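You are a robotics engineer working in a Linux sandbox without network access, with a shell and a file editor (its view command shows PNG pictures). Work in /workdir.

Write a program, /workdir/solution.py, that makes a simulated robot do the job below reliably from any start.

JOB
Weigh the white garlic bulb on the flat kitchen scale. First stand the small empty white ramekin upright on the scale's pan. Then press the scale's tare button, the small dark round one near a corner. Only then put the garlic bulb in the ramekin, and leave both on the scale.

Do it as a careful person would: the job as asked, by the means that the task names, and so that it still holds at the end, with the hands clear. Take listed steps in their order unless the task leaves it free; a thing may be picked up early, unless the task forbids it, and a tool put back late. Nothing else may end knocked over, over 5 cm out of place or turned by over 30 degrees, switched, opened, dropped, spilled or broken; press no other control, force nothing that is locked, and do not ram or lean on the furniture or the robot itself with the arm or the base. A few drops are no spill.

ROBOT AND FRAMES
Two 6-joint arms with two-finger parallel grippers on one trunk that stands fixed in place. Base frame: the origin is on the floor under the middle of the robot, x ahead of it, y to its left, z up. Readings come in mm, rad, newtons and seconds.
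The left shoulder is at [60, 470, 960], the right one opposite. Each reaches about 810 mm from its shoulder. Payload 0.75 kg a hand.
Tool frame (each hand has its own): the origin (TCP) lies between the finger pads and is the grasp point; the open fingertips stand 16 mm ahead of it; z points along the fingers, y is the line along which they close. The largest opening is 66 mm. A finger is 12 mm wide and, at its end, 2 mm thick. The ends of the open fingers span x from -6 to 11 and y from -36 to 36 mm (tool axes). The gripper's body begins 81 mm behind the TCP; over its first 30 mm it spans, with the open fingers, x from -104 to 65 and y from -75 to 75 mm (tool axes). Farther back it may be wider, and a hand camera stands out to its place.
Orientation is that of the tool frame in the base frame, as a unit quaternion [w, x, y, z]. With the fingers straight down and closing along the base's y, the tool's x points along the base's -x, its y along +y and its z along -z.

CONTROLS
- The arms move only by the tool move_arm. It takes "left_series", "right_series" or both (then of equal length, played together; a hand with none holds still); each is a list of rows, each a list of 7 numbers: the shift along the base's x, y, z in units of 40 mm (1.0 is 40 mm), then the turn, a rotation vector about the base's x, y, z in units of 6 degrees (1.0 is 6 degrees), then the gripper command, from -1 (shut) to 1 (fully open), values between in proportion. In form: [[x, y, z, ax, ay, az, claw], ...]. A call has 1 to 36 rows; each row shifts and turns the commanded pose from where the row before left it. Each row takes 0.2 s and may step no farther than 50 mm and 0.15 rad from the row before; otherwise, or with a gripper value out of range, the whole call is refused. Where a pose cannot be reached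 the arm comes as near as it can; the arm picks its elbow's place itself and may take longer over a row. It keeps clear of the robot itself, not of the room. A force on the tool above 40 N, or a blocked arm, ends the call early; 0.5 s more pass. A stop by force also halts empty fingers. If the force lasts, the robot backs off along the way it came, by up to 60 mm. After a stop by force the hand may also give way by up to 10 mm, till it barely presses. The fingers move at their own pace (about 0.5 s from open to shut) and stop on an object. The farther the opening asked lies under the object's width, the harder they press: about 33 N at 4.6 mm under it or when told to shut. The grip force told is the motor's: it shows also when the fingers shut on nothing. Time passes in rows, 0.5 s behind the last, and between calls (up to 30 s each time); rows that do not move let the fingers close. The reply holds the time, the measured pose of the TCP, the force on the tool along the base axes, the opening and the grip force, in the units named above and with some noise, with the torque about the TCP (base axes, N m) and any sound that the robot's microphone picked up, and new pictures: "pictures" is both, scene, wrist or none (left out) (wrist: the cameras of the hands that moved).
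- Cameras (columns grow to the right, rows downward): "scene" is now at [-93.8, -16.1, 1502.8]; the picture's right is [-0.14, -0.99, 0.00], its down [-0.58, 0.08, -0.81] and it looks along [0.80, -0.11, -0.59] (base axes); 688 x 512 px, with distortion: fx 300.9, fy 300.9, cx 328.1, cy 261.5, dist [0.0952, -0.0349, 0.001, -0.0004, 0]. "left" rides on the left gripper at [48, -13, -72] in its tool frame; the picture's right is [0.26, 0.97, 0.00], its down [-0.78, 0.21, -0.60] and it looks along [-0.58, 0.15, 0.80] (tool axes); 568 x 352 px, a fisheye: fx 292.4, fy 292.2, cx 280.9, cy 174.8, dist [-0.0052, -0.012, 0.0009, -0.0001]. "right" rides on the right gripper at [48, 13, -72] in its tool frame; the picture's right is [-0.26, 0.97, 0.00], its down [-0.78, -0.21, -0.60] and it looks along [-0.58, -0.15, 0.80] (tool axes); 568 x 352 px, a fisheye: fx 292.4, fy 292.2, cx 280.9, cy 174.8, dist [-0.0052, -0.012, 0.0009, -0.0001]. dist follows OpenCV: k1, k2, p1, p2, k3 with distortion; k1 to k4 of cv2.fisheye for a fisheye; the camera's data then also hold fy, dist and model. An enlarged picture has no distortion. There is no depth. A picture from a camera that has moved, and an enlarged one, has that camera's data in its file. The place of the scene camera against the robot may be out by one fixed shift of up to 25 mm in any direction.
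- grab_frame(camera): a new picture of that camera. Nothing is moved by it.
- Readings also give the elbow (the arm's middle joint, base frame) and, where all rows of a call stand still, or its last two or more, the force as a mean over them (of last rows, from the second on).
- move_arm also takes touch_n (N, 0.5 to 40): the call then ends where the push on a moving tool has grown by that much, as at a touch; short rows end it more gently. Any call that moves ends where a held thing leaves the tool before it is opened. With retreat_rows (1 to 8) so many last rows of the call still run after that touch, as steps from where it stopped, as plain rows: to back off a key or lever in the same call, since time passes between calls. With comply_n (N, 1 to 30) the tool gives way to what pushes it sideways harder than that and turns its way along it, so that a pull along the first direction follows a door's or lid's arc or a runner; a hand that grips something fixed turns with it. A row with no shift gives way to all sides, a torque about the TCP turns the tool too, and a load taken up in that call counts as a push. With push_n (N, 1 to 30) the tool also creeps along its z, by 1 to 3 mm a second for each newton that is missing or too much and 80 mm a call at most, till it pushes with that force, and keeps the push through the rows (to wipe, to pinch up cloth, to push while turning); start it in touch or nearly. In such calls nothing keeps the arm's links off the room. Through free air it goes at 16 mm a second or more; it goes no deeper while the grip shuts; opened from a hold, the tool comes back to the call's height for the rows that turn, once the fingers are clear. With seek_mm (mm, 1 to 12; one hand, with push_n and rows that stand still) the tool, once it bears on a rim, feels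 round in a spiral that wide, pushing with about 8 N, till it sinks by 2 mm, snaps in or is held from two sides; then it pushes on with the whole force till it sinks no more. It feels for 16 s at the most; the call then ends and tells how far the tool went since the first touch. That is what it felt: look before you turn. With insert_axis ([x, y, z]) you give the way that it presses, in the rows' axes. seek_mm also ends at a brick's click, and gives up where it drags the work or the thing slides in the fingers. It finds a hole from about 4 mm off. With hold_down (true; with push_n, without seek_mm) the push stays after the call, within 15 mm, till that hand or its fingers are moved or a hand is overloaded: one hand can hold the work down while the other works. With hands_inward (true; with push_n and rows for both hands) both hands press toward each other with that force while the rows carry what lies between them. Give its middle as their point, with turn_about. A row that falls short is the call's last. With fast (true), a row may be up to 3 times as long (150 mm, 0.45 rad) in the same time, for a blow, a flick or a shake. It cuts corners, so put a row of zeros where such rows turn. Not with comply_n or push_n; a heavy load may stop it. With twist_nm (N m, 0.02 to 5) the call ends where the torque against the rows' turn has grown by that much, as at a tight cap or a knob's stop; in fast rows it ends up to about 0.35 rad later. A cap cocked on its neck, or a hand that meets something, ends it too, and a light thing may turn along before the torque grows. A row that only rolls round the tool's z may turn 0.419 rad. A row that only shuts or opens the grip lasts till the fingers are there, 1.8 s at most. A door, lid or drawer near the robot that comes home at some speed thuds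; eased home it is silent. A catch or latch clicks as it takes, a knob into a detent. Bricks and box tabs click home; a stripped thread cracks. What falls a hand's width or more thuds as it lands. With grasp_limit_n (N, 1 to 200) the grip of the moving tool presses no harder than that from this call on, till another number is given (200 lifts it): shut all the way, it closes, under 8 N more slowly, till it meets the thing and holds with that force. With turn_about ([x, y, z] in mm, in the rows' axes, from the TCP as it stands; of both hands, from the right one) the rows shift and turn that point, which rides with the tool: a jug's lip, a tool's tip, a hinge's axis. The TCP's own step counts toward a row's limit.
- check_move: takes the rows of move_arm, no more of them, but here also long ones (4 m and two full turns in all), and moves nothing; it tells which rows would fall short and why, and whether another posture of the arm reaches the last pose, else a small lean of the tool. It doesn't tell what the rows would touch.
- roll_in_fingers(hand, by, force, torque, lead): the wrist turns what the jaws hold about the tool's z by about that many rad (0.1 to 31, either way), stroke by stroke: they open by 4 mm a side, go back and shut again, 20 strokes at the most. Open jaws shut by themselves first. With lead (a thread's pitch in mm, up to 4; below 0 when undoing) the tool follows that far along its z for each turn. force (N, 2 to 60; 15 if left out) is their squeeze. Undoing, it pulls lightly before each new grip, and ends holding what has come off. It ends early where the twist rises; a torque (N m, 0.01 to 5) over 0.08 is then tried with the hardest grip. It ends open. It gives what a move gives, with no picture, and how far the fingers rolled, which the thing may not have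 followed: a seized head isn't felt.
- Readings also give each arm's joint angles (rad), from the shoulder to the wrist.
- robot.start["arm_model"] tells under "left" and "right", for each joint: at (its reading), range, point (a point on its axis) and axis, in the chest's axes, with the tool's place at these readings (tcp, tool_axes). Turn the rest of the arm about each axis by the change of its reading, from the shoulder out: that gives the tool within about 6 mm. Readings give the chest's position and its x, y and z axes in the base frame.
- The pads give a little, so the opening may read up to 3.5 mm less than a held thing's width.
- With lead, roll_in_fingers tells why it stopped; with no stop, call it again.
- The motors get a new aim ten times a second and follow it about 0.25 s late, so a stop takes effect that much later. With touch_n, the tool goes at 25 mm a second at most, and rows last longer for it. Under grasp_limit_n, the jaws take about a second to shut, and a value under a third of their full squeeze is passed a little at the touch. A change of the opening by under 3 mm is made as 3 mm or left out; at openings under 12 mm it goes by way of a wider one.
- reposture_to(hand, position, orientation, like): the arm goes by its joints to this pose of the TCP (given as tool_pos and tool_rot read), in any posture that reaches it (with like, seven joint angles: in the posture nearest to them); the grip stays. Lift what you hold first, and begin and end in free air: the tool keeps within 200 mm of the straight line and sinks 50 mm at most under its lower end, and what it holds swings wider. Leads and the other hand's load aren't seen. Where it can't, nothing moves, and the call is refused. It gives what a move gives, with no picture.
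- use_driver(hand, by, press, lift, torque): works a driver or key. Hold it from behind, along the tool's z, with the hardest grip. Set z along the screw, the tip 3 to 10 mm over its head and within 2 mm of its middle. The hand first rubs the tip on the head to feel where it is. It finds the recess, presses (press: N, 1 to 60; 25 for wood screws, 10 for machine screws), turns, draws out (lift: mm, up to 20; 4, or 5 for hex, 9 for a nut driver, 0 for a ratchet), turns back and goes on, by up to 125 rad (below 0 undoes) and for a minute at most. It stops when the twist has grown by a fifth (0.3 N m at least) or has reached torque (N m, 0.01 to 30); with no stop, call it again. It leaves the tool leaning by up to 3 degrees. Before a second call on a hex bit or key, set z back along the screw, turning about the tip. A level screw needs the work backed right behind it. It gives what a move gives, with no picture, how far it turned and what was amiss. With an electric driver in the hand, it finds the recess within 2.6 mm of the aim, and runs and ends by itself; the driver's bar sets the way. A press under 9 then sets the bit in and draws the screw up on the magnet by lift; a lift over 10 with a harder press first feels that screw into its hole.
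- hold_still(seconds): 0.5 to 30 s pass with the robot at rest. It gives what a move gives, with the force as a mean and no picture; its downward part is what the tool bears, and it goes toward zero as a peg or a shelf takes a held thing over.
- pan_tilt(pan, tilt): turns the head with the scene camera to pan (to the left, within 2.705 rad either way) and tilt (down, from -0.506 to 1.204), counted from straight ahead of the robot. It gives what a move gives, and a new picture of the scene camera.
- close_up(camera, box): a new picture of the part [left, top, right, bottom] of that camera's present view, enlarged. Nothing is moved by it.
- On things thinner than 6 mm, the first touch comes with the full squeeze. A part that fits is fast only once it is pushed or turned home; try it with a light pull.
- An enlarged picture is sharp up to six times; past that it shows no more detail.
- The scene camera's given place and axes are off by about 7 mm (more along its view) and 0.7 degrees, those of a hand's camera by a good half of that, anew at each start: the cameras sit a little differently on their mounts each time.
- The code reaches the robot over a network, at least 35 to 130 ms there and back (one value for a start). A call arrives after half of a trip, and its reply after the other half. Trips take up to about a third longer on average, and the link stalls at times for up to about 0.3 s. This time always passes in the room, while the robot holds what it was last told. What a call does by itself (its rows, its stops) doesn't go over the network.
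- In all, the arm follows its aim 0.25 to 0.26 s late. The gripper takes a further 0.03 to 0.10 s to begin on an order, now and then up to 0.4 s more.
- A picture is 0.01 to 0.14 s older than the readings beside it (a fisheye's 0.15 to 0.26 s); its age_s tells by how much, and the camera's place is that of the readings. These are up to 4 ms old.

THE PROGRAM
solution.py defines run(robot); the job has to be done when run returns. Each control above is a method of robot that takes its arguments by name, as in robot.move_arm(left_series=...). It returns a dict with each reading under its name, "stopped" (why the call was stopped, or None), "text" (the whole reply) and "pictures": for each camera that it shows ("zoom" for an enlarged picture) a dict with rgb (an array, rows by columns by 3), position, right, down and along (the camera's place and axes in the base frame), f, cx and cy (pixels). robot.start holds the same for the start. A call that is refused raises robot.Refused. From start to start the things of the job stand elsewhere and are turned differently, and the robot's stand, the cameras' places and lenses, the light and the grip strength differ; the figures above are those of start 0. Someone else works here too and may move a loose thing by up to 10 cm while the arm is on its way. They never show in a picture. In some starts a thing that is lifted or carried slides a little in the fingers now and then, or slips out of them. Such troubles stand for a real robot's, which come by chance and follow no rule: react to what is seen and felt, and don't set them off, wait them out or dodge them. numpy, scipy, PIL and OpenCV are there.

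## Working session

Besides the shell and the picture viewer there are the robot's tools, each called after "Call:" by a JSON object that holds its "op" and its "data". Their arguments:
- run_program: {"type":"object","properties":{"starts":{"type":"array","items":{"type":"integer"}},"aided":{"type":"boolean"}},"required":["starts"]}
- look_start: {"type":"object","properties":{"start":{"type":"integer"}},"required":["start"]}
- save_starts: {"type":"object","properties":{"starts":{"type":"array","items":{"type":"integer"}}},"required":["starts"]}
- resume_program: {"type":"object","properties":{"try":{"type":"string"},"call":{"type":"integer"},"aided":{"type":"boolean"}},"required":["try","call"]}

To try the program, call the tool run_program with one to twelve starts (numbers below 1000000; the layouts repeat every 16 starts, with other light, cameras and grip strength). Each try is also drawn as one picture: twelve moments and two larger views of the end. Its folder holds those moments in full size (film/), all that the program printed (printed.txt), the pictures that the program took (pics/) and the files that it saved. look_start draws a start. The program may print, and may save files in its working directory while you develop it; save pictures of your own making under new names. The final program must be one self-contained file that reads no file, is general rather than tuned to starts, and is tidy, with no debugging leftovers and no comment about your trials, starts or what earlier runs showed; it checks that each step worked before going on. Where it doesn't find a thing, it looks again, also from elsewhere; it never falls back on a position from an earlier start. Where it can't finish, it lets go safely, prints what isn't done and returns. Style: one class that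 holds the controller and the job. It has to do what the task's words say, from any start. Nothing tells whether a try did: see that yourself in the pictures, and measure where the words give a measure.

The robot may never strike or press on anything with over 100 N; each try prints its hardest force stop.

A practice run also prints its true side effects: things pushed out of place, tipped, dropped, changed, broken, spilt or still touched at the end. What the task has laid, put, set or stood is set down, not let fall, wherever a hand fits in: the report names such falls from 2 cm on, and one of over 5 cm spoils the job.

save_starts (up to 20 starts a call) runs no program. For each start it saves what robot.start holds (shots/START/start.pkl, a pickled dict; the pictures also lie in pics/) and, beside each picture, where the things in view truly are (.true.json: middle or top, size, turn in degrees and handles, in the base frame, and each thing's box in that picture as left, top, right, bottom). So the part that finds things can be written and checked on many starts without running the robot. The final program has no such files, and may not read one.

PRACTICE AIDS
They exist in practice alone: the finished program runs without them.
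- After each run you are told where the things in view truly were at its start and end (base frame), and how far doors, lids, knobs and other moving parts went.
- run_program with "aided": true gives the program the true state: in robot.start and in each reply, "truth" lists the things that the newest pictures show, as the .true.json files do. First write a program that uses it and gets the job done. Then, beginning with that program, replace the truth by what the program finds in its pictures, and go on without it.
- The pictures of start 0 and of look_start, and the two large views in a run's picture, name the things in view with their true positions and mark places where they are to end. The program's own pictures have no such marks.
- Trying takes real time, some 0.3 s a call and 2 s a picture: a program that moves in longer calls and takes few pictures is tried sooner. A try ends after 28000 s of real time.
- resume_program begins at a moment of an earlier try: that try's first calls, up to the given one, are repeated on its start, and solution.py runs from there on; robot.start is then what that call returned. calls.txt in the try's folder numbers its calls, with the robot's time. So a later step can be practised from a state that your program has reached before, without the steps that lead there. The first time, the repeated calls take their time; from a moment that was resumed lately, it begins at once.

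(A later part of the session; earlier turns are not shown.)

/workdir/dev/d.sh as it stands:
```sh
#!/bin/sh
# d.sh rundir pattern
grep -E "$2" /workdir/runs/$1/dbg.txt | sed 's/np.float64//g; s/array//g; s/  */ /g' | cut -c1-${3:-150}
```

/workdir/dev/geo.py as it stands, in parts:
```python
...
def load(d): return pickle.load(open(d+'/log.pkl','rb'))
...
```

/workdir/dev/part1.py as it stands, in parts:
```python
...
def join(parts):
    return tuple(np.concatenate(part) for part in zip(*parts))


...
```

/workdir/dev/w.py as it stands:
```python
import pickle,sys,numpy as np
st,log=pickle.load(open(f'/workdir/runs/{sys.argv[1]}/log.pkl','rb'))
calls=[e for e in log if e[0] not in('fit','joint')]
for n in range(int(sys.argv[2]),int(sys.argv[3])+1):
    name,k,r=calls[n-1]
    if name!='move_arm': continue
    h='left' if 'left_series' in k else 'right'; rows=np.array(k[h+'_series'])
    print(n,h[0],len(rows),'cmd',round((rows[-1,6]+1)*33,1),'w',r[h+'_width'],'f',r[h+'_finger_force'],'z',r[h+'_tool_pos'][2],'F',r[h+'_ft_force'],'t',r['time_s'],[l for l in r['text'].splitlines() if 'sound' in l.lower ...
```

```bash
cd /workdir; sed -n 341,680p dev/part2.py; cat dev/tail.py
```

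```text
        return found[0] if found and found[1] > enough else None

    def find_garlic(self, overview, scene):
        """Sets scene.garlic. Where the tared scale shows its weight, it can only be on the pan or in the ramekin."""
        scene.garlic = self.find_loose(overview, GARLIC, scene)
        if not self.tared or scene.shows_zero:
            return
        if scene.garlic is None or (scene.shows_weight and not over_scale(scene.scale, scene.garlic)):
            inside = self.find_in_ramekin(scene, .45 if scene.shows_weight else .62)
            if inside is not None:
                scene.garlic, scene.filled = inside, True

    def read_display(self, scene):
        ink = ink_width(self.head_view(on_scale(scene.scale, DISPLAY), 110, detail=3.), scene.scale)
        scene.shows_zero, scene.shows_weight = (low < ink <= high for low, high in (ZERO_INK, TWO_DIGITS_INK))

    def survey(self):
        """Finds the scale, the ramekin and the garlic, from other sides and with the arms elsewhere if need be."""
        scene = SimpleNamespace(scale=None, ramekin=None, garlic=None, filled=False, views=[])
        for place, gaze in [(place, gaze) for place in range(len(PARKING)) for gaze in GAZES]:
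            self.park(place)
            self.turn_head(gaze)
            overview = self.head_view(np.r_[gaze, self.table], 420)
            if scene.scale is None:
                scene.scale = self.find_scale(overview)
                if scene.scale is None:
                    continue
                self.table = scene.scale[2]
                self.read_display(scene)
            scene.views.append((overview, table_top(overview, scene.scale)))
            if scene.ramekin is None:
                scene.ramekin = self.find_loose(overview, RAMEKIN, scene)
            if scene.ramekin is not None:
                self.find_garlic(overview, scene)
            if scene.garlic is not None:
                scene.clutter = self.find_clutter(scene)
                self.turn_head(GAZES[0])
                return scene
        missing = next(name for name in ('scale', 'ramekin', 'garlic') if getattr(scene, name) is None)
        raise RuntimeError(f'the {missing} is nowhere to be seen')

    def find_clutter(self, scene):
        """Posts for whatever else shows edges on the table."""
        points = []
        for view, top in scene.views:
            for shape in (SCALE, RAMEKIN, GARLIC):
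                hide_thing(view, shape, getattr(scene, shape.name), mirrored=True)
            busy = (blur(length(view.edges), 1) > .45) & (cv2.erode(top, np.ones((15, 15))) > 0)
            points.append(unproject(view, np.argwhere(busy)[:, ::-1], self.table + 25)[:, :2])
        points = np.unique(np.round(np.concatenate(points) / 8), axis=0) * 8
        return np.c_[points, np.tile([3., self.table + 60], (len(points), 1))]

    def posts(self, *leave_out):
        """Everything on the table as upright posts (x, y, radius, top)."""
        scene = self.scene
        slab = on_scale(scene.scale, lattice(span(90, 22.5), span(65, 21.6), [SCALE.height]))
        posts = [scene.clutter, np.insert(slab, 2, 20., axis=1)]
        for shape in (RAMEKIN, GARLIC):
            if not any(shape is other for other in leave_out):
                x, y, z = getattr(scene, shape.name)[:3]
                posts.append([[x, y, shape.radius, z + shape.height]])
        return np.concatenate(posts)

    # ------------------------------------------------------------ looking with a hand

    def hand_picture(self, hand):
        return self.robot.close_up(camera=hand, box=HAND_BOX)['pictures']['zoom']

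    def calibrate(self, hand):
        """Measures how the hand's camera sits on its mount, by where it sees the open fingertips."""
        point, attitude = self.tool(hand)
        view = make_view(self.hand_picture(hand), point, detail=5.)
        view.eye, view.axes = (view.eye - point) @ attitude, view.axes @ attitude
        fingers = fingers_shape(self.width(hand))
        shifts = np.pad(lattice(*[span(16, 2)] * 3), ((0, 0), (0, 3)))
        shift, score = refine(view, fingers, best_poses(view, fingers, shifts, 1.5, 1, 1)[0], 1.)
        if score > .55:
            self.arms[hand].eye_error = shift[:3]

    def hand_view(self, hand, point):
        """The hand camera's view with the fingers blanked out."""
        arm, (tcp, attitude) = self.arms[hand], self.tool(hand)
        view = make_view(self.hand_picture(hand), point, detail=1.6)
        turn = attitude @ arm.twist @ attitude.T
        view.eye, view.axes = tcp + turn @ (view.eye - tcp) - attitude @ arm.eye_error, view.axes @ turn.T
        for side in (1, -1):
            hide(view, tcp + finger_corners(self.width(hand), side, 65) @ attitude.T)
        return view

    def straighten(self, hand, ramekin):
        """Learns the tool's twist from how the upright ramekin seems to lean; returns its pose without that."""
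        arm, (tcp, attitude) = self.arms[hand], self.tool(hand)
        lean = ramekin[3:] * [1, 1, 0]
        arm.twist = arm.twist @ turned(-lean @ attitude)
        return pose_at(tcp + turned(-lean) @ (ramekin[:3] - tcp))

    def look(self, hand, shape, pose, sideways, upward):
        found = fit(self.hand_view(hand, pose), shape, poses_round(pose, sideways, upward), 3.)
        if found is None:
            raise RuntimeError(f'the {hand} hand does not see the {shape.name}')
        return found[0]

    # ------------------------------------------------------------ steps

    def plan(self, shape, *poses, into=None):
        """The cheapest hand, side and attitudes that serve at these poses; the cost is infinite if none does.

        A thing is set down leaning as it was picked up, but the fingers enter the ramekin as upright as they can.
        """
        posts = [self.posts(shape), self.posts(shape, into)]
        best = SimpleNamespace(cost=np.inf)
        for hand, arm in self.arms.items():
            for side in (1, -1) if shape.pinch[0] else (1,):
                choices = [[best_stance(arm, shape, pose, tilt, side, near) for tilt in TILTS]
                           for pose, near in zip(poses, posts)]
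                if into:
                    choices[1] = [min(choices[1][1:], key=lambda choice: choice[0])] * len(TILTS)
                for stances in zip(*choices):
                    costs, turns = zip(*stances)
                    if sum(costs) < best.cost:
                        best = SimpleNamespace(cost=sum(costs), hand=hand, side=side, attitudes=turns)
        return best

    def free_spots(self, shape):
        """Bare places on the table for a thing, those first that suit both arms and have room."""
        view, top = self.scene.views[0]
        spots = lattice(np.arange(200, 650, 10), span(400, 10), [self.table])
        border = project(view, spots[:, None] + arc(68., 0., 12)[0])
        spots = spots[sample(top, border).all(1)]
        room = post_gaps(spots, self.posts(shape))[0].min(1) - shape.radius
        far = np.max([length(spots - arm.shoulder) for arm in self.arms.values()], axis=0)
        order = np.argsort(far - np.minimum(room, 45))
        return [pose_at(spot) for spot in spots[order][room[order] > 25][:24:4]]

    def hover(self, plan, shape, pose):
        """Brings a hand above a thing; returns its pose as that hand sees it and as the head does."""
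        hand, attitude = plan.hand, plan.attitudes[0]
        arm, self.busy = self.arms[hand], hand
        arm.opening = OPEN if arm.eye_error is None else shape.opening
        for back in (130., 105., 155.):
            self.move(hand, (grasp_point(shape, pose, attitude, plan.side) - back * attitude[:, 2], attitude), step=40.)
            if arm.eye_error is None:
                self.calibrate(hand)
            if arm.eye_error is not None:
                break
        else:
            raise RuntimeError(f'the {hand} camera does not see its fingertips')
        self.set_fingers(hand, shape.opening, grasp_limit_n=200)
        seen = self.look(hand, shape, pose, 50, 35)
        if shape is RAMEKIN and not pose[3:].any():
            seen = self.straighten(hand, seen)
        if shape is not TARE:
            again = fit(self.head_view(pose, 150), shape, poses_round(pose, 55, 0), 0.)
            pose = pose if again is None else again[0]
        return seen, pose

    def close_in(self, plan, shape, pose, attitude, *backs):
        """Nears a thing along the fingers and looks at it anew from each of these distances."""
        for back in backs:
            point = grasp_point(shape, pose, attitude, plan.side)
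            self.move(plan.hand, (point - back * attitude[:, 2], attitude), step=12.)
            before, pose = pose, self.look(plan.hand, shape, pose, 15, 10)
            if length(pose[:3] - before[:3]) > 9 + back / 8:
                raise RuntimeError(f'the {shape.name} has moved')
        return pose

    def check_hold(self, shape):
        if not shape.widths[0] < self.width(self.busy) < shape.widths[1]:
            raise RuntimeError(f'the {shape.name} is not properly in the fingers')

    def pick_up(self, plan, shape, start):
        pose, start = self.hover(plan, shape, start)
        attitude = turned(pose[3:] * [1, 1, 0]) @ plan.attitudes[0]
        pose = self.close_in(plan, shape, pose, attitude, 80., 48., 22.)
        self.settle(plan.hand, grasp_point(shape, pose, attitude, plan.side), attitude)
        self.set_fingers(plan.hand, 0, grasp_limit_n=shape.squeeze)
        self.wait(plan.hand)
        self.check_hold(shape)
        self.load = SimpleNamespace(shape=shape, side=plan.side, shift=(pose - start)[:3],
                                    way_back=(pose, plan.attitudes[0]))

    def holding_at(self, pose, attitude):
        return grasp_point(self.load.shape, pose, attitude, self.load.side)

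    def carry(self, goal, attitude):
        """Takes the held thing to above a goal that is given as the hand sees it."""
        hand, load = self.busy, self.load
        tcp, now = self.tool(hand)
        posts = self.posts(load.shape) + np.insert(load.shift, 2, 0)
        start = tcp - self.holding_at(np.zeros(6), now)
        path = carrying_path(load, start, goal, now, attitude, self.table + load.shift[2], posts)
        self.settle(hand, *path[0], tolerance=2.)
        self.move(hand, *path[1:])

    def set_down(self, goal, attitude):
        shape, point = self.load.shape, self.holding_at(goal, attitude)
        self.move(self.busy, (point + 9 * UP, attitude), step=8.)
        if not -16 < self.press_down(self.busy, 4.) - point[2] < 24:
            raise RuntimeError(f'the {shape.name} was not borne at the height of its place')
        self.release(shape.opening)

    def put_in_ramekin(self, attitude):
        """Centres the fingers in the ramekin and lowers the garlic as far as they fit."""
        hand = self.busy
        ramekin = pose_at(self.scene.ramekin[:3] + self.load.shift)
        for lift, doubt in ((CLEARANCE, 30), (6, 8), (-8, 4)):
            over_rim = pose_at(above(ramekin, RIM_HEIGHT) + lift * UP)
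            self.move(hand, (self.holding_at(over_rim, attitude), attitude), step=8.)
            self.check_hold(GARLIC)
            tcp, now = self.tool(hand)
            view = self.hand_view(hand, ramekin)
            hide(view, tcp + now @ GARLIC.pad + 1.15 * GARLIC_AXES * unit(lattice(*[(-2, -1, 1, 2)] * 3)))
            found = fit(view, RAMEKIN, poses_round(ramekin, doubt, 0), 0.)
            if found is not None:
                ramekin = found[0]
            elif lift == CLEARANCE:
                raise RuntimeError(f'the {hand} hand does not see the ramekin')
        rim = self.holding_at(pose_at(above(ramekin, RIM_HEIGHT)), attitude)
        self.move(hand, (rim - 17 * UP, attitude), step=5.)
        if self.press_down(hand, 2.) > rim[2] - 12:
            raise RuntimeError('the garlic does not go into the ramekin')
        self.release(NARROW_RELEASE)

    def release(self, opening):
        """Opens and draws back. Fingers that the rim hinders ease off and rise a little, lest they lift the ramekin."""
        hand, self.load = self.busy, None
        for _ in range(8):
            self.set_fingers(hand, opening)
            if self.width(hand) > opening - 1:
                break
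            self.set_fingers(hand, min(self.width(hand), opening - 3.5))
            self.back_off(hand, 4.)
        self.back_off(hand, 90.)

    def bring(self, shape, goal=None):
        """Takes a thing to its goal; if no hand reaches both, or with no goal, to a free spot on the table."""
        start = getattr(self.scene, shape.name)
        into = RAMEKIN if shape is GARLIC else None
        plan = SimpleNamespace(cost=np.inf) if goal is None else self.plan(shape, start, goal, into=into)
        cost, spot = plan.cost, goal
        for free in self.free_spots(shape) if cost > HANDOVER_COST else ():
            first = self.plan(shape, start, free)
            rest = 0. if goal is None else self.plan(shape, free, goal, into=into).cost
            if first.cost + rest + HANDOVER_COST < cost:
                plan, cost, spot = first, first.cost + rest + HANDOVER_COST, free
        if cost == np.inf:
            raise RuntimeError(f'no hand can bring the {shape.name} to its place')
        self.pick_up(plan, shape, start)
        target = pose_at(spot[:3] + self.load.shift)
        self.carry(target, plan.attitudes[1])
        self.check_hold(shape)
        if into and spot is goal:
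            self.put_in_ramekin(plan.attitudes[1])
        else:
            self.set_down(target, plan.attitudes[1])

    def press_tare(self):
        button = pose_at(on_scale(self.scene.scale, BUTTON))
        plan = self.plan(TARE, button)
        if plan.cost == np.inf:
            raise RuntimeError('the tare button is out of reach')
        attitude = plan.attitudes[0]
        button, _ = self.hover(plan, TARE, button)
        button = self.close_in(plan, TARE, button, attitude, 80., 48., 28.)
        self.settle(plan.hand, grasp_point(TARE, button, attitude, 1) + 8 * UP, attitude)
        self.presses += 1
        self.press_down(plan.hand, min(5. * self.presses, 30.))
        self.back_off(plan.hand, 90.)

    def let_go(self):
        """Leaves the busy hand empty and clear; what it holds goes back to where it was taken, or else straight down."""
        hand, load = self.busy, self.load
        if hand is None:
            return
        self.wait(hand)
        if load is not None and self.width(hand) > EMPTY:
            way_back, load.way_back = load.way_back, None
            if way_back:
                self.carry(*way_back)
            self.press_down(hand, 4.)
        self.release(max(self.arms[hand].opening, min(self.width(hand) + 16, OPEN)))

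    def next_step(self):
        """Does what the scene asks for next; returns True when nothing is left to do."""
        scene = self.scene = self.survey()
        pan = on_scale(scene.scale, PAN)
        on_pan = length(scene.ramekin[:2] - pan[:2]) < (35 if self.tared else 17)
        garlic_off = not over_scale(scene.scale, scene.garlic, GARLIC.radius / 2)
        if scene.filled:
            self.open_step = None if on_pan else 'keeping the ramekin on the pan'
            return True
        if not on_pan:
            self.presses, self.tared = 0, False
        elif garlic_off:
            self.tared = self.presses > 0 and scene.shows_zero
        if not self.tared and not garlic_off:
            self.open_step = 'clearing the scale'
            self.bring(GARLIC)
        elif not on_pan:
            self.open_step = 'standing the ramekin on the pan'
            self.bring(RAMEKIN, pose_at(pan))
        elif not self.tared:
            self.open_step = 'taring the scale'
            self.press_tare()
        else:
            self.open_step = 'putting the garlic in the ramekin'
            self.bring(GARLIC, pose_at(scene.ramekin[:3] + FLOOR_HEIGHT * UP))
        return False

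    def recover(self, error):
        print(f'Trouble: {error}.')
        for _ in range(3):
            try:
                self.let_go()
                self.park()
                return
            except (RuntimeError, self.robot.Refused) as further:
                print(f'Trouble: {further}.')

    def run(self):
        failures = 0
        for _ in range(30):
            try:
                if self.next_step():
                    break
                failures = 0
            except (RuntimeError, self.robot.Refused) as error:
                self.recover(error)
                failures += 1
                if failures == 6:
                    break
        print('Done.' if self.open_step is None else f'Not done: {self.open_step} and what follows.')


def run(robot):
    GarlicWeigher(robot).run()


# ---- development wrapper
import pickle, traceback, os
_LOG = []; _TXT = open('dbg.txt', 'w'); _N = [0]; _last = [0]
np.set_printoptions(suppress=True, linewidth=200, precision=1)
def _p(*a): print(_N[0], *a, file=_TXT, flush=True)
class _Rec:
    def __init__(s, r): s._r = r; s.start = r.start; s.Refused = r.Refused; s.T = {}
    def __getattr__(s, n):
        def call(**k):
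            r = getattr(s._r, n)(**k); _N[0] += 1; d = dict(r)
            if d.get('pictures'): d['pictures'] = {c: {**p, 'rgb': cv2.imencode('.jpg', p['rgb'], [1, 97])[1]} for c, p in d['pictures'].items()}
            _LOG.append((n, k, d)); return r
        return call
def _wrap(name, after):
    f = getattr(GarlicWeigher, name)
    def g(s, *a, **k):
        o = f(s, *a, **k); after(s, o, *a, **k); return o
    setattr(GarlicWeigher, name, g)
_fit = fit
def fit(view, shape, poses, depth):
    o = _fit(view, shape, poses, depth); g = np.median(poses, 0)
    _p('  fit', shape.name, 'head' if view.eye[2] > 1400 else 'hand', 'NONE' if o is None else f'{o[0][:3]} d{o[0][:3]-g[:3]} lean{np.degrees(o[0][3:5])} {o[1]:.2f}')
    _LOG.append(('fit', dict(n=_N[0], shape=shape.name, px=project(view, outline_at(view, shape, g if o is None else o[0])), f=view.f, score=o and o[1], open=view.open > 0), {}))
    return o
_ink = ink_width
def ink_width(v, s):
    o = _ink(v, s); _p('  ink', o); return o
_mv = GarlicWeigher.move
def _move(s, hand, *path, **k):
    arm = s.arms[hand]; J = lambda: inverse(arm, *s.tool(hand), np.array(s.state[hand + '_joint angles'])[arm.joints])
    q0 = J(); l0 = arm.lead.copy(); p0 = s.tool(hand)[0]
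    _mv(s, hand, *path, **k)
    _last[0] = s.tool(hand)[0]; q1 = J(); qt = inverse(arm, *path[-1], q1)
    _LOG.append(('joint', dict(hand=hand, q0=q0, q1=q1, qt=qt, l0=l0, l1=arm.lead.copy(), n=_N[0], d=path[-1][0] - p0, e=s.tool(hand)[0] - path[-1][0]), {}))
    _p('    mv', hand[0], 'd', path[-1][0] - p0, 'err', s.tool(hand)[0] - path[-1][0], 'F', s.state[hand + '_ft_force'], 'w', s.width(hand), 'z %.1f' % s.tool(hand)[0][2])
GarlicWeigher.move = _move
_wrap('survey', lambda s, o: _p('SURVEY t', s.state['time_s'], o.scale[:3], o.ramekin[:3], np.degrees(o.ramekin[3:5]), o.garlic[:3], o.filled, len(o.clutter)))
_wrap('plan', lambda s, o, sh, *a, **k: _p('PLAN', sh.name, [x[:3] for x in a], o.cost < 1e9 and (o.hand, round(o.cost, 1), o.side, [(round(np.degrees(np.arctan2(-A[0, 1], A[1, 1]))), round(np.degrees(np.arccos(-A[2, 2])))) for A in o.attitudes])))
_wrap('calibrate', lambda s, o, h: _p('CAL', h, s.arms[h].eye_error))
_wrap('hover', lambda s, o, *a: _p('HOVER shift', (o[0] - o[1])[:3]))
_wrap('pick_up', lambda s, o, *a: _p('PICKED', s.load.shift, s.width(s.busy), s.state[s.busy + '_finger_force']))
_wrap('press_down', lambda s, o, h, f: _p('PRESSED', f, 'z %.1f' % o, 'moved', s.tool(h)[0] - _last[0], 'F', s.state[h + '_ft_force'], 't', s.state['time_s']))
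_wrap('send', lambda s, o, h, rows, **k: 'push_n' in k and _p('    push', s.tool(h)[0], s.state[h + '_ft_force'], s.width(h)))
_wrap('straighten', lambda s, o, h, r: _p('TWIST', h, np.degrees(Rotation.from_matrix(s.arms[h].twist).as_rotvec())))
_lg = GarlicWeigher.let_go
def _let_go(s):
    _p('LETGO', traceback.format_exc().splitlines()[-1]); _lg(s)
GarlicWeigher.let_go = _let_go
def _truth_before(name):
    f = getattr(GarlicWeigher, name)
    def g(s, *a):
        if 'truth' in s.robot.start:
            r = s.robot.close_up(camera=s.busy, box=HAND_BOX)
            _p('TRUTH at', name, [(t['name'][0], t['centre'], t.get('tilt')) for t in r['truth'] if t['name'] in ('ramekin', 'garlic bulb')])
        f(s, *a)
    setattr(GarlicWeigher, name, g)
_truth_before('release')
_sf = GarlicWeigher.set_fingers
def _set_fingers(s, h, w, **k):
    _sf(s, h, w, **k)
    if w == NARROW_RELEASE and 'truth' in s.robot.start:
        r = s.robot.close_up(camera=s.busy, box=HAND_BOX)
        _p('OPENED', s.width(h), 'z', s.tool(h)[0][2], [(t['name'][0], t['centre'], t.get('tilt')) for t in r['truth'] if t['name'] in ('ramekin', 'garlic bulb')])
GarlicWeigher.set_fingers = _set_fingers
_wrap('set_fingers', lambda s, o, h, w, **k: _p('    fingers %.1f' % w, s.width(h)))
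def run(robot):
    try:
        GarlicWeigher(_Rec(robot)).run()
    except Exception:
        print(traceback.format_exc()[-700:])
    finally:
        st = {k: v for k, v in robot.start.items()}
        pickle.dump((st, _LOG), open('log.pkl', 'wb'))
```

```bash
cd /workdir; for s in 41 42 43 44 45 46 47; do echo == $s; dev/d.sh 013_start$s 'TRUTH|OPENED|LETGO' 190; done; echo; dev/d.sh 013_start47 'SURVEY|PLAN|PRESSED|PICKED|HOVER|LETGO|TWIST' 170; ls runs/013_start47; cat runs/013_start47/printed.txt
```

```text
== 41
28 TRUTH at release [('r', [415.0, -51.0, 924.0], 1), ('g', [576.0, -170.0, 926.0], 0)]
57 TRUTH at release [('r', [448.0, 119.0, 942.0], 1), ('g', [576.0, -170.0, 926.0], 0)]
103 TRUTH at release [('r', [448.0, 119.0, 941.0], 0), ('g', [420.0, -34.0, 926.0], 0)]
136 TRUTH at release [('r', [448.0, 119.0, 941.0], 0), ('g', [449.0, 120.0, 962.0], 14)]
138 OPENED 60.7 z 966.3 [('r', [444.0, 123.0, 941.0], 0), ('g', [438.0, 125.0, 952.0], 3)]
144 OPENED 61.5 z 970.0 [('r', [444.0, 124.0, 941.0], 0), ('g', [439.0, 127.0, 952.0], 0)]
== 42
27 TRUTH at release [('r', [421.0, -48.0, 923.0], 0), ('g', [505.0, -196.0, 926.0], 0)]
56 TRUTH at release [('r', [440.0, 125.0, 941.0], 1), ('g', [505.0, -196.0, 926.0], 0)]
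103 TRUTH at release [('r', [440.0, 125.0, 941.0], 0), ('g', [419.0, -46.0, 926.0], 0)]
137 TRUTH at release [('r', [440.0, 125.0, 941.0], 0), ('g', [441.0, 125.0, 965.0], 20)]
139 OPENED 55.2 z 965.8 [('r', [440.0, 125.0, 941.0], 0), ('g', [441.0, 125.0, 964.0], 20)]
144 OPENED 62.1 z 970.5 [('r', [437.0, 130.0, 941.0], 0), ('g', [428.0, 133.0, 952.0], 3)]
== 43
30 TRUTH at release [('r', [450.0, 117.0, 941.0], 0), ('g', [413.0, -165.0, 926.0], 0)]
78 TRUTH at release [('r', [450.0, 117.0, 941.0], 0), ('g', [418.0, -38.0, 926.0], 0)]
112 TRUTH at release [('r', [450.0, 117.0, 941.0], 0), ('g', [448.0, 117.0, 965.0], 5)]
114 OPENED 56.4 z 967.2 [('r', [449.0, 117.0, 941.0], 0), ('g', [446.0, 121.0, 952.0], 0)]
120 OPENED 61.6 z 971.1 [('r', [444.0, 121.0, 941.0], 0), ('g', [442.0, 124.0, 952.0], 1)]
== 44
29 TRUTH at release [('r', [446.0, 70.0, 943.0], 4), ('g', [409.0, -198.0, 926.0], 0)]
81 TRUTH at release [('r', [447.0, 70.0, 941.0], 0), ('g', [444.0, 64.0, 973.0], 27)]
83 OPENED 60.6 z 970.5 [('r', [447.0, 69.0, 941.0], 0), ('g', [449.0, 77.0, 953.0], 2)]
87 OPENED 61.8 z 981.9 [('r', [446.0, 69.0, 941.0], 0), ('g', [449.0, 76.0, 952.0], 0)]
== 45
28 TRUTH at release [('r', [437.0, 123.0, 942.0], 1), ('g', [445.0, -210.0, 926.0], 0)]
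77 TRUTH at release [('r', [437.0, 123.0, 941.0], 0), ('g', [420.0, -35.0, 926.0], 0)]
112 TRUTH at release [('r', [437.0, 123.0, 941.0], 0), ('g', [438.0, 123.0, 962.0], 15)]
114 OPENED 54.3 z 962.6 [('r', [437.0, 123.0, 941.0], 0), ('g', [438.0, 123.0, 962.0], 15)]
120 OPENED 62.1 z 970.1 [('r', [433.0, 126.0, 941.0], 0), ('g', [428.0, 133.0, 952.0], 1)]
== 46
17 LETGO RuntimeError: the right hand does not see the ramekin
19 TRUTH at release [('r', [486.0, -81.0, 923.0], 0), ('g', [525.0, -192.0, 926.0], 0)]
47 TRUTH at release [('r', [425.0, -46.0, 923.0], 0), ('g', [525.0, -192.0, 926.0], 0)]
77 TRUTH at release [('r', [451.0, 122.0, 942.0], 2), ('g', [525.0, -192.0, 926.0], 0)]
126 TRUTH at release [('r', [452.0, 122.0, 941.0], 0), ('g', [416.0, -35.0, 926.0], 0)]
159 TRUTH at release [('r', [452.0, 122.0, 941.0], 0), ('g', [451.0, 122.0, 964.0], 10)]
161 OPENED 56.3 z 964.0 [('r', [451.0, 122.0, 941.0], 0), ('g', [448.0, 125.0, 952.0], 0)]
165 OPENED 61.2 z 967.7 [('r', [448.0, 125.0, 941.0], 0), ('g', [445.0, 127.0, 952.0], 0)]
== 47
24 LETGO RuntimeError: the left arm was stopped: stopped in row 11 (left hand): the held thing left the tool; the commanded pose is now the measured one
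26 TRUTH at release [('r', [477.0, 5.0, 923.0], 0), ('g', [477.0, -94.0, 926.0], 0)]
52 TRUTH at release [('r', [450.0, 220.0, 941.0], 0), ('g', [477.0, -94.0, 926.0], 0)]
99 TRUTH at release [('r', [450.0, 220.0, 941.0], 0), ('g', [434.0, -27.0, 926.0], 0)]
132 TRUTH at release [('r', [450.0, 220.0, 941.0], 0), ('g', [454.0, 217.0, 964.0], 10)]
134 OPENED 53.6 z 962.8 [('r', [450.0, 220.0, 941.0], 0), ('g', [455.0, 217.0, 964.0], 10)]
138 OPENED 61.2 z 965.8 [('r', [444.0, 223.0, 941.0], 0), ('g', [445.0, 221.0, 952.0], 0)]

8 SURVEY t 4.8 [467.9 226.6 917.7] [466.1 32.7 917.7] [0. 0.] [471.7 -83.8 917.7] False 1383
8 PLAN ramekin [([466.1, 32.7, 917.7]), ([444.9, 226.5, 935.7])] ('left', (9.3), -1, [(-62, 20), (-32, 20)])
12 TWIST left [ 0.8 -3.9 -0.2]
13 HOVER shift [ 2.9 -6.8 -19.6]
22 PICKED [ 4.3 -4.5 -19.6] 4.5 33.0
24 LETGO RuntimeError: the left arm was stopped: stopped in row 11 (left hand): the held thing left the tool; the commanded pose is now the measured one
34 SURVEY t 34.0 [469.1 234.8 917. ] [475. 12.9 917. ] [0. 0.] [472.4 -84. 917. ] False 1594
34 PLAN ramekin [([475. , 12.9, 917. ]), ([446.1, 234.9, 935. ])] ('left', (17.5), -1, [(-78, 25), (-31, 25)])
34 PLAN ramekin [([475. , 12.9, 917. ]), ([420., 20., 917.])] ('left', (17.8), -1, [(-78, 25), (-66, 25)])
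34 PLAN ramekin [([420., 20., 917.]), ([446.1, 234.9, 935. ])] ('left', (6.9), -1, [(-81, 15), (-31, 15)])
34 PLAN ramekin [([475. , 12.9, 917. ]), ([430., 20., 917.])] ('left', (18.1), -1, [(-78, 25), (-66, 25)])
34 PLAN ramekin [([430., 20., 917.]), ([446.1, 234.9, 935. ])] ('left', (7.6), -1, [(-81, 15), (-31, 15)])
34 PLAN ramekin [([475. , 12.9, 917. ]), ([440., 30., 917.])] ('left', (18.0), -1, [(-78, 25), (-64, 25)])
34 PLAN ramekin [([440., 30., 917.]), ([446.1, 234.9, 935. ])] ('left', (7.5), -1, [(-79, 15), (-31, 15)])
34 PLAN ramekin [([475. , 12.9, 917. ]), ([420., 50., 917.])] ('left', (17.5), -1, [(-78, 25), (-49, 25)])
34 PLAN ramekin [([420., 50., 917.]), ([446.1, 234.9, 935. ])] ('left', (4.3), -1, [(-79, 15), (-31, 15)])
34 PLAN ramekin [([475. , 12.9, 917. ]), ([430., 50., 917.])] ('left', (17.5), -1, [(-78, 25), (-49, 25)])
34 PLAN ramekin [([430., 50., 917.]), ([446.1, 234.9, 935. ])] ('left', (5.0), -1, [(-79, 15), (-31, 15)])
34 PLAN ramekin [([475. , 12.9, 917. ]), ([440., 50., 917.])] ('left', (17.5), -1, [(-78, 25), (-48, 25)])
34 PLAN ramekin [([440., 50., 917.]), ([446.1, 234.9, 935. ])] ('left', (5.8), -1, [(-78, 15), (-31, 15)])
37 TWIST left [-1.9 -3.2 0.8]
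38 HOVER shift [ 3.4 -3.1 -13.3]
47 PICKED [ 5.4 -5.1 -18.8] 5.0 33.1
51 PRESSED 4.0 z 969.4 moved [ 0.1 0.1 -0.1] F [4.5, -8.1, 14.3] t 59.7
60 SURVEY t 66.3 [469.6 235.2 916.5] [449.3 227.7 934.5] [0. 0.] [472.9 -83.9 916.5] False 1595
60 PLAN tare button [([555.9, 289.8, 937.5])] ('left', (1.3), 1, [(-20, 15)])
63 HOVER shift [ 2.3 -1.3 -17.4]
72 PRESSED 5.0 z 935.0 moved [ 0.8 -0.1 -8.6] F [-4.4, 0.9, 7.7] t 81.2
79 SURVEY t 85.4 [468.6 234.5 917.5] [448.1 227.3 935.5] [0. 0.] [471.8 -84. 917.5] False 1600
79 PLAN garlic [([471.8, -84. , 917.5]), ([448.1, 227.3, 942.8])] False
79 PLAN garlic [([471.8, -84. , 917.5]), ([420. , 0. , 917.5])] ('right', (42.5), 1, [(28, 20), (53, 20)])
79 PLAN garlic [([420. , 0. , 917.5]), ([448.1, 227.3, 942.8])] ('left', (8.4), 1, [(-53, 20), (-32, 15)])
79 PLAN garlic [([471.8, -84. , 917.5]), ([440. , 0. , 917.5])] ('right', (44.0), 1, [(28, 20), (51, 20)])
79 PLAN garlic [([440. , 0. , 917.5]), ([448.1, 227.3, 942.8])] ('left', (10.6), 1, [(-51, 25), (-32, 15)])
79 PLAN garlic [([471.8, -84. , 917.5]), ([420. , 20. , 917.5])] ('right', (48.1), 1, [(-17, 25), (54, 25)])
79 PLAN garlic [([420. , 20. , 917.5]), ([448.1, 227.3, 942.8])] ('left', (6.5), 1, [(-51, 20), (-32, 15)])
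79 PLAN garlic [([471.8, -84. , 917.5]), ([430. , -20. , 917.5])] ('right', (23.0), 1, [(43, 15), (51, 15)])
79 PLAN garlic [([430. , -20. , 917.5]), ([448.1, 227.3, 942.8])] ('left', (14.0), 1, [(-53, 30), (-32, 15)])
79 PLAN garlic [([471.8, -84. , 917.5]), ([460. , 0. , 917.5])] ('right', (49.2), 1, [(-17, 25), (50, 25)])
79 PLAN garlic [([460. , 0. , 917.5]), ([448.1, 227.3, 942.8])] ('left', (14.3), 1, [(-50, 30), (-32, 15)])
79 PLAN garlic [([471.8, -84. , 917.5]), ([440. , 20. , 917.5])] ('right', (49.5), 1, [(-17, 25), (52, 25)])
79 PLAN garlic [([440. , 20. , 917.5]), ([448.1, 227.3, 942.8])] ('left', (8.0), 1, [(-50, 20), (-32, 15)])
84 HOVER shift [-8.4 0.1 -6.1]
93 PICKED [ -0.9 -5.5 -16.9] 55.0 15.8
98 PRESSED 4.0 z 927.7 moved [ 0.6 0.7 -9. ] F [4.7, 5.9, 13.5] t 108.6
107 SURVEY t 115.3 [469.5 235.1 916.6] [449.2 227.6 934.6] [0. 0.] [430.2 -17.5 916.6] False 1602
107 PLAN garlic [([430.2, -17.5, 916.6]), ([449.2, 227.6, 941.9])] ('left', (11.5), 1, [(-53, 25), (-32, 15)])
111 HOVER shift [ 6.8 2. -14.2]
120 PICKED [ 7. 0.1 -21.2] 54.0 15.6
131 PRESSED 2.0 z 962.5 moved [-0.7 -0.3 -8.7] F [2.7, -1.1, 8.1] t 144.2
148 SURVEY t 158.8 [467.2 233.3 918.8] [440.9 229.5 936.8] [0. 0.] [439.8 227.8 944.1] True 1602
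calls.txt
dbg.txt
film
film.png
log.pkl
pics
printed.txt
solution.py
Trouble: the left arm was stopped: stopped in row 11 (left hand): the held thing left the tool; the commanded pose is now the measured one.
Done.
```

```bash
cd /workdir; awk '$1>=20 && $1<=34' runs/013_start47/dbg.txt | grep -v PLAN | sed 's/np.float64//g; s/array//g; s/  */ /g' | cut -c1-170; python3 dev/w.py 013_start47 22 30; ls runs/013_start47/film
```

```text
20 mv l d [ 6.8 -6.1 -20.1] err [-0.2 0.7 -0.1] F [-14.9, 15.9, -1.7] w 37.9 z 935.9
21 fingers 0.0 4.5
22 PICKED [ 4.3 -4.5 -19.6] 4.5 33.0
23 mv l d [ 0. 0. 22.1] err [-0.4 0.4 -5.2] F [-1.4, 1.0, -8.5] w 4.5 z 952.5
24 LETGO RuntimeError: the left arm was stopped: stopped in row 11 (left hand): the held thing left the tool; the commanded pose is now the measured one
26 TRUTH at release [('r', [477.0, 5.0, 923.0], 0), ('g', [477.0, -94.0, 926.0], 0)]
27 fingers 16.0 16.0
28 mv l d [-26.6 17.6 84.2] err [ 2.3 -0.6 -3.1] F [1.0, -0.2, -9.1] w 16.0 z 1069.7
29 mv l d [-76.1 266.8 80.3] err [ 0.4 -0.9 8.5] F [0.6, -1.1, -8.8] w 16.0 z 1158.5
32 ink 28.0
33 fit ramekin head [475. 12.9 917. ] d[-0.1 -0.8 -0. ] lean[-0.3 -1.4] 0.77
34 fit garlic head [472.4 -84. 917. ] d[-0.1 -1.1 -0. ] lean[ 0. -0.] 0.80
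34 SURVEY t 34.0 [469.1 234.8 917. ] [475. 12.9 917. ] [0. 0.] [472.4 -84. 917. ] False 1594
22 l 3 cmd 0.0 w 4.5 f 33.0 z 935.6 F [-12.0, 13.2, 1.1] t 22.9 []
23 l 2 cmd 0.0 w 4.5 f 33.2 z 952.5 F [-1.4, 1.0, -8.5] t 23.9 []
24 l 11 cmd 0.0 w 0.0 f 26.1 z 988.7 F [2.5, -1.9, 2.2] t 27.1 []
25 l 3 cmd 0.0 w 0.0 f 26.5 z 988.7 F [1.7, -0.4, 1.7] t 28.3 []
27 l 1 cmd 16.0 w 16.0 f 0.1 z 988.6 F [-3.6, 5.1, -2.7] t 29.4 []
28 l 6 cmd 16.0 w 16.0 f 0.2 z 1069.7 F [1.0, -0.2, -9.1] t 31.2 []
29 l 11 cmd 16.0 w 16.0 f 0.0 z 1158.5 F [0.6, -1.1, -8.8] t 34.0 []
00_0s.png
01_12s.png
02_28s.png
03_42s.png
04_52s.png
05_71s.png
06_83s.png
07_104s.png
08_116s.png
09_129s.png
10_152s.png
11_162s.png
```

View /workdir/runs/013_start47/film.png

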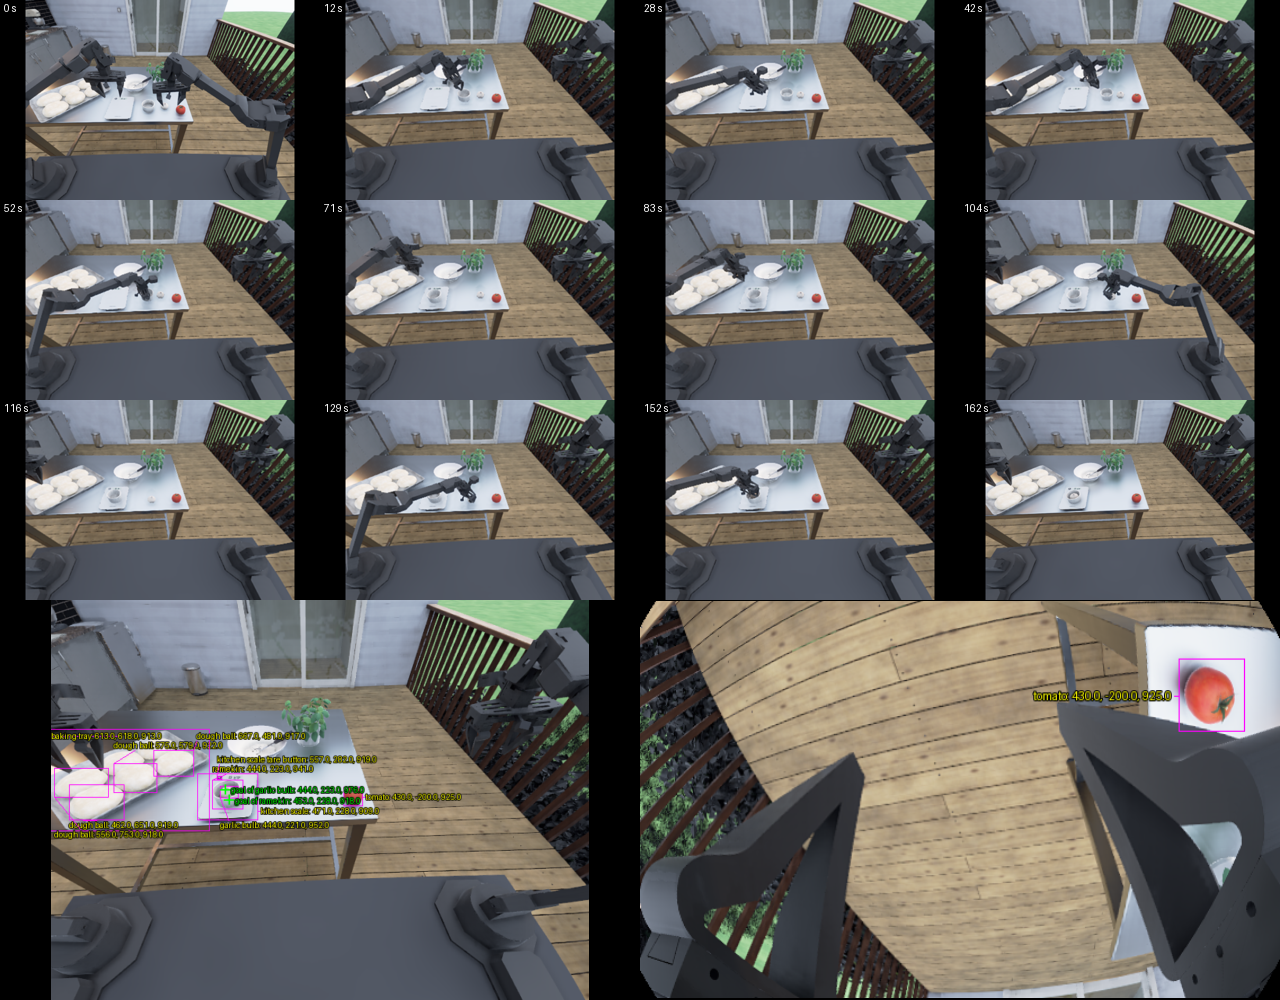

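```bash
cd /workdir; sed -n 20,28p runs/013_start47/calls.txt | cut -c1-200; python3 - <<'E'
import pickle, numpy as np
np.set_printoptions(suppress=True, precision=1, linewidth=200)
st, L = pickle.load(open('runs/013_start47/log.pkl','rb'))
calls=[x for x in L if x[0] not in ('fit','joint')]
for n in (22,23,24):
    c=calls[n-1]; print(n,c[0], c[2]['left_tool_pos'])
    print(np.array(c[1]['left_series'])[:,:6]*[40,40,40,6,6,6])
import json
json.dump(calls[23][1]['left_series'], open('dev/rows47.json','w'))
for n in (47,48,49,50,51):
    c=calls[n-1]; print(n,c[0], c[2]['left_tool_pos'],c[2]['left_ft_force'])
E
```

```text
20 20.7 s move_arm
21 21.7 s move_arm
22 22.9 s move_arm
23 23.9 s move_arm
24 27.1 s move_arm
25 28.3 s move_arm
26 28.4 s close_up
27 29.4 s move_arm
28 31.2 s move_arm
22 move_arm [435.5, 9.8, 935.6]
[[0. 0. 0. 0. 0. 0.]
 [0. 0. 0. 0. 0. 0.]
 [0. 0. 0. 0. 0. 0.]]
23 move_arm [435.1, 10.2, 952.5]
[[-0.8  1.   8.7  0.5  0.4 -0.1]
 [ 0.1 -0.2 33.8 -1.7 -1.4 -0.1]]
24 move_arm [430.4, 165.7, 988.7]
[[-1.4 17.8  1.1 -0.3 -0.1  3.6]
 [-1.  17.4 -0.2 -0.   0.1  3. ]
 [-1.5  9.8 10.   0.3  0.3  1.5]
 [-0.6  8.8 10.4 -0.   0.   1.5]
 [ 0.  16.6  0.2 -0.3 -0.2  3. ]
 [-0.8 17.6 -0.2 -0.   0.1  3. ]
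 [-0.7 17.7 -0.2 -0.   0.1  3. ]
 [-0.6 17.8 -0.2 -0.   0.1  3. ]
 [-0.6 17.9 -0.2 -0.   0.1  3. ]
 [-0.5 17.9 -0.2 -0.   0.1  3. ]
 [-0.4 18.  -0.2 -0.   0.1  3. ]]
47 move_arm [438.1, -1.2, 934.9] [-13.9, 15.7, 0.2]
48 move_arm [437.4, -2.9, 956.1] [-1.3, 2.2, -8.4]
49 move_arm [430.8, 191.5, 984.1] [13.3, -10.6, -0.3]
50 move_arm [428.6, 191.8, 969.5] [2.3, -6.4, 13.3]
51 move_arm [428.7, 191.9, 969.4] [4.5, -8.1, 14.3]
```

```bash
cd /workdir; python3 - <<'E'
import pickle, numpy as np, glob, re
np.set_printoptions(suppress=True, precision=1, linewidth=200)
for d in sorted(glob.glob('runs/01[0-3]_start*')):
    try: st, L = pickle.load(open(d+'/log.pkl','rb'))
    except Exception as e: continue
    calls=[x for x in L if x[0] not in ('fit','joint')]
    out=[]; pick=None
    for ln in open(d+'/dbg.txt'):
        p=ln.split()
        if not p[0].isdigit(): continue
        n=int(p[0])
        if p[1]=='PLAN': last=p[2]
        if p[1]=='PICKED':
            c=calls[n-1]; h='left' if 'left_series' in c[1] else 'right'
            pick=(last,h,np.array(c[2][h+'_tool_pos']),c[2][h+'_width'])
        if p[1]=='LETGO': pick=None; out.append('LETGO:'+ln[-40:].strip()[:12])
        if p[1]=='PRESSED' and p[2]=='4.0' and pick:
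            c=calls[n-1]; q=np.array(c[2][pick[1]+'_tool_pos'])
            out.append(f'{pick[0][0]}{pick[1][0]} dz {q[2]-pick[2][2]:.0f} w {pick[3]}>{c[2][pick[1]+"_width"]}'); pick=None
    print(d[5:], ' | '.join(out))
E
```

```text
010_start32 LETGO:the right ha
010_start33 
011_start34 
011_start35 LETGO:commanded po | LETGO:the left han
011_start36 LETGO:hand can bri | LETGO:hand can bri | LETGO:hand can bri | LETGO:hand can bri | LETGO:hand can bri | LETGO:hand can bri | LETGO:hand can bri | LETGO:hand can bri | LETGO:hand can bri | LETGO:hand can bri | LETGO:hand can bri | LETGO:hand can bri | LETGO:hand can bri | LETGO:hand can bri | LETGO:hand can bri | LETGO:hand can bri | LETGO:hand can bri | LETGO:hand can bri | LETGO:hand can bri | LETGO:hand can bri | LETGO:hand can bri | LETGO:hand can bri | LETGO:hand can bri | LETGO:hand can bri
011_start37 LETGO:the left han | LETGO:the right ha
011_start38 
011_start39 
012_start35 
012_start36 LETGO:commanded po | LETGO:the left han | LETGO:the left han | LETGO:the left han
012_start40 LETGO:TGO RuntimeE | LETGO:commanded po
012_start41 LETGO:the right ha | LETGO:commanded po | LETGO:the right ha | LETGO:the right ha | LETGO:the right ha | LETGO:the right ha | LETGO:the right ha | LETGO:the right ha
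012_start42 LETGO:ETGO Runtime
012_start43 LETGO:the left han | LETGO:the left han | LETGO:the left han
013_start41 rr dz -0 w 4.2>4.1 | rl dz 18 w 6.0>6.0 | gr dz -1 w 56.8>56.8
013_start42 rr dz 19 w 4.2>4.2 | rl dz 21 w 6.1>5.8 | gr dz -2 w 56.0>55.5
013_start43 rl dz 18 w 5.6>5.6 | gr dz -0 w 56.8>56.8
013_start44 rr dz 16 w 6.8>6.8
013_start45 rl dz 20 w 6.0>5.7 | gr dz -0 w 55.8>55.8
013_start46 LETGO:the right ha | rr dz 1 w 5.9>5.6 | rl dz 20 w 5.9>5.6 | gr dz -1 w 55.6>55.3
013_start47 LETGO:commanded po | rl dz 34 w 5.0>4.6 | gr dz 0 w 55.0>55.0
```

```bash
cd /workdir; awk '$1>=10 && $1<=30' runs/013_start42/dbg.txt | grep -v PLAN | sed 's/np.float64//g; s/array//g; s/  */ /g' | cut -c1-150; echo; awk '$1>=44 && $1<=54' runs/013_start47/dbg.txt | grep -v PLAN | sed 's/np.float64//g; s/array//g; s/  */ /g' | cut -c1-150
```

```text
10 CAL right [-3.1 -4.6 0.3]
11 fingers 38.0 38.1
12 fit ramekin hand [439.9 -75.4 891.9] d[-15.7 26.4 -6.2] lean[-1.7 -0.8] 0.67
12 TWIST right [-1.5 -1. 0.2]
13 fit ramekin head [ 456.3 -102.2 898.1] d[ 0.7 -0.4 -0. ] lean[-1.4 -1.8] 0.60
13 HOVER shift [-18.6 31.5 -5.9]
14 mv r d [-12.1 38.3 -44.4] err [-1.6 -3.3 1.7] F [2.0, 2.6, 5.8] w 38.1 z 1010.3
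15 fit ramekin hand [437.3 -68.5 897.2] d[-0.5 2.2 5. ] lean[-0.6 -1.4] 0.61
16 mv r d [ 3.3 10.5 -28.2] err [-1.5 -0.2 -1.6] F [2.0, 0.9, 5.0] w 38.1 z 980.5
17 fit ramekin hand [438.2 -70.1 895.8] d[ 1. -1.6 -1.4] lean[-0.1 -1.1] 0.55
18 mv r d [ 5. 2.2 -25.4] err [-0.3 -0.6 -1.9] F [-4.7, -5.3, 1.9] w 38.1 z 953.2
19 fit ramekin hand [438. -70.9 897.2] d[-0.3 -0.8 1.4] lean[ 0.1 -0.9] 0.53
20 mv r d [ 2.2 3. -18.4] err [ 0.4 -0.4 -0.5] F [-2.6, -1.9, 2.6] w 38.1 z 934.3
21 fingers 0.0 4.2
22 PICKED [-18.3 31.3 -0.9] 4.2 26.2
23 mv r d [ 0. 0. 22.5] err [ 0.4 1.2 -1.9] F [-1.8, -2.3, -9.7] w 3.8 z 954.7
24 mv r d [-18.3 20.2 2.1] err [ 0.3 -2.7 1.6] F [-12.6, -17.5, -5.7] w 9.9 z 958.4
25 mv r d [ -0.3 2.7 -14.6] err [0.3 1.5 9.1] F [5.3, 7.7, 16.0] w 4.2 z 952.9
26 push [387.9 -24.3 952.8] [6.6, 9.8, 17.9] 4.2
26 PRESSED 4.0 z 952.8 moved [ 0.3 0.3 -0.1] F [6.6, 9.8, 17.9] t 28.6
27 TRUTH at release [('r', [421.0, -48.0, 923.0], 0), ('g', [505.0, -196.0, 926.0], 0)]
28 fingers 38.0 38.1
29 mv r d [ -8.1 -13.7 88.6] err [ 1.9 2.3 -4. ] F [-0.6, 0.4, -7.8] w 38.1 z 1029.9
30 mv r d [ -51.2 -414.1 120.1] err [ 0.5 0. 14.7] F [7.8, 0.7, 0.9] w 38.1 z 1164.7

44 fit ramekin hand [480.6 8. 898.2] d[ 0.2 -1.9 -2.6] lean[-2.2 -2.2] 0.65
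45 mv l d [ 3. -11.3 -22.9] err [-1.5 0.2 -1.1] F [-14.3, 16.9, -2.2] w 37.9 z 935.2
46 fingers 0.0 5.0
47 PICKED [ 5.4 -5.1 -18.8] 5.0 33.1
48 mv l d [ 0. 0. 23.5] err [-0.7 -1.7 -2.3] F [-1.3, 2.2, -8.4] w 4.8 z 956.1
49 mv l d [ -6.2 197.1 23.2] err [-0.4 -2.7 4.8] F [13.3, -10.6, -0.3] w 4.1 z 984.1
50 mv l d [ 0.4 2.7 -20.8] err [-2.6 -2.4 6.2] F [2.3, -6.4, 13.3] w 4.6 z 969.5
51 push [428.7 191.9 969.4] [4.5, -8.1, 14.3] 4.6
51 PRESSED 4.0 z 969.4 moved [ 0.1 0.1 -0.1] F [4.5, -8.1, 14.3] t 59.7
52 TRUTH at release [('r', [450.0, 220.0, 941.0], 0), ('g', [477.0, -94.0, 926.0], 0)]
53 fingers 38.0 37.7
54 mv l d [-33.7 21.2 80.7] err [ 3.7 4.4 -1.6] F [1.3, 0.2, -7.5] w 37.7 z 1048.6
```

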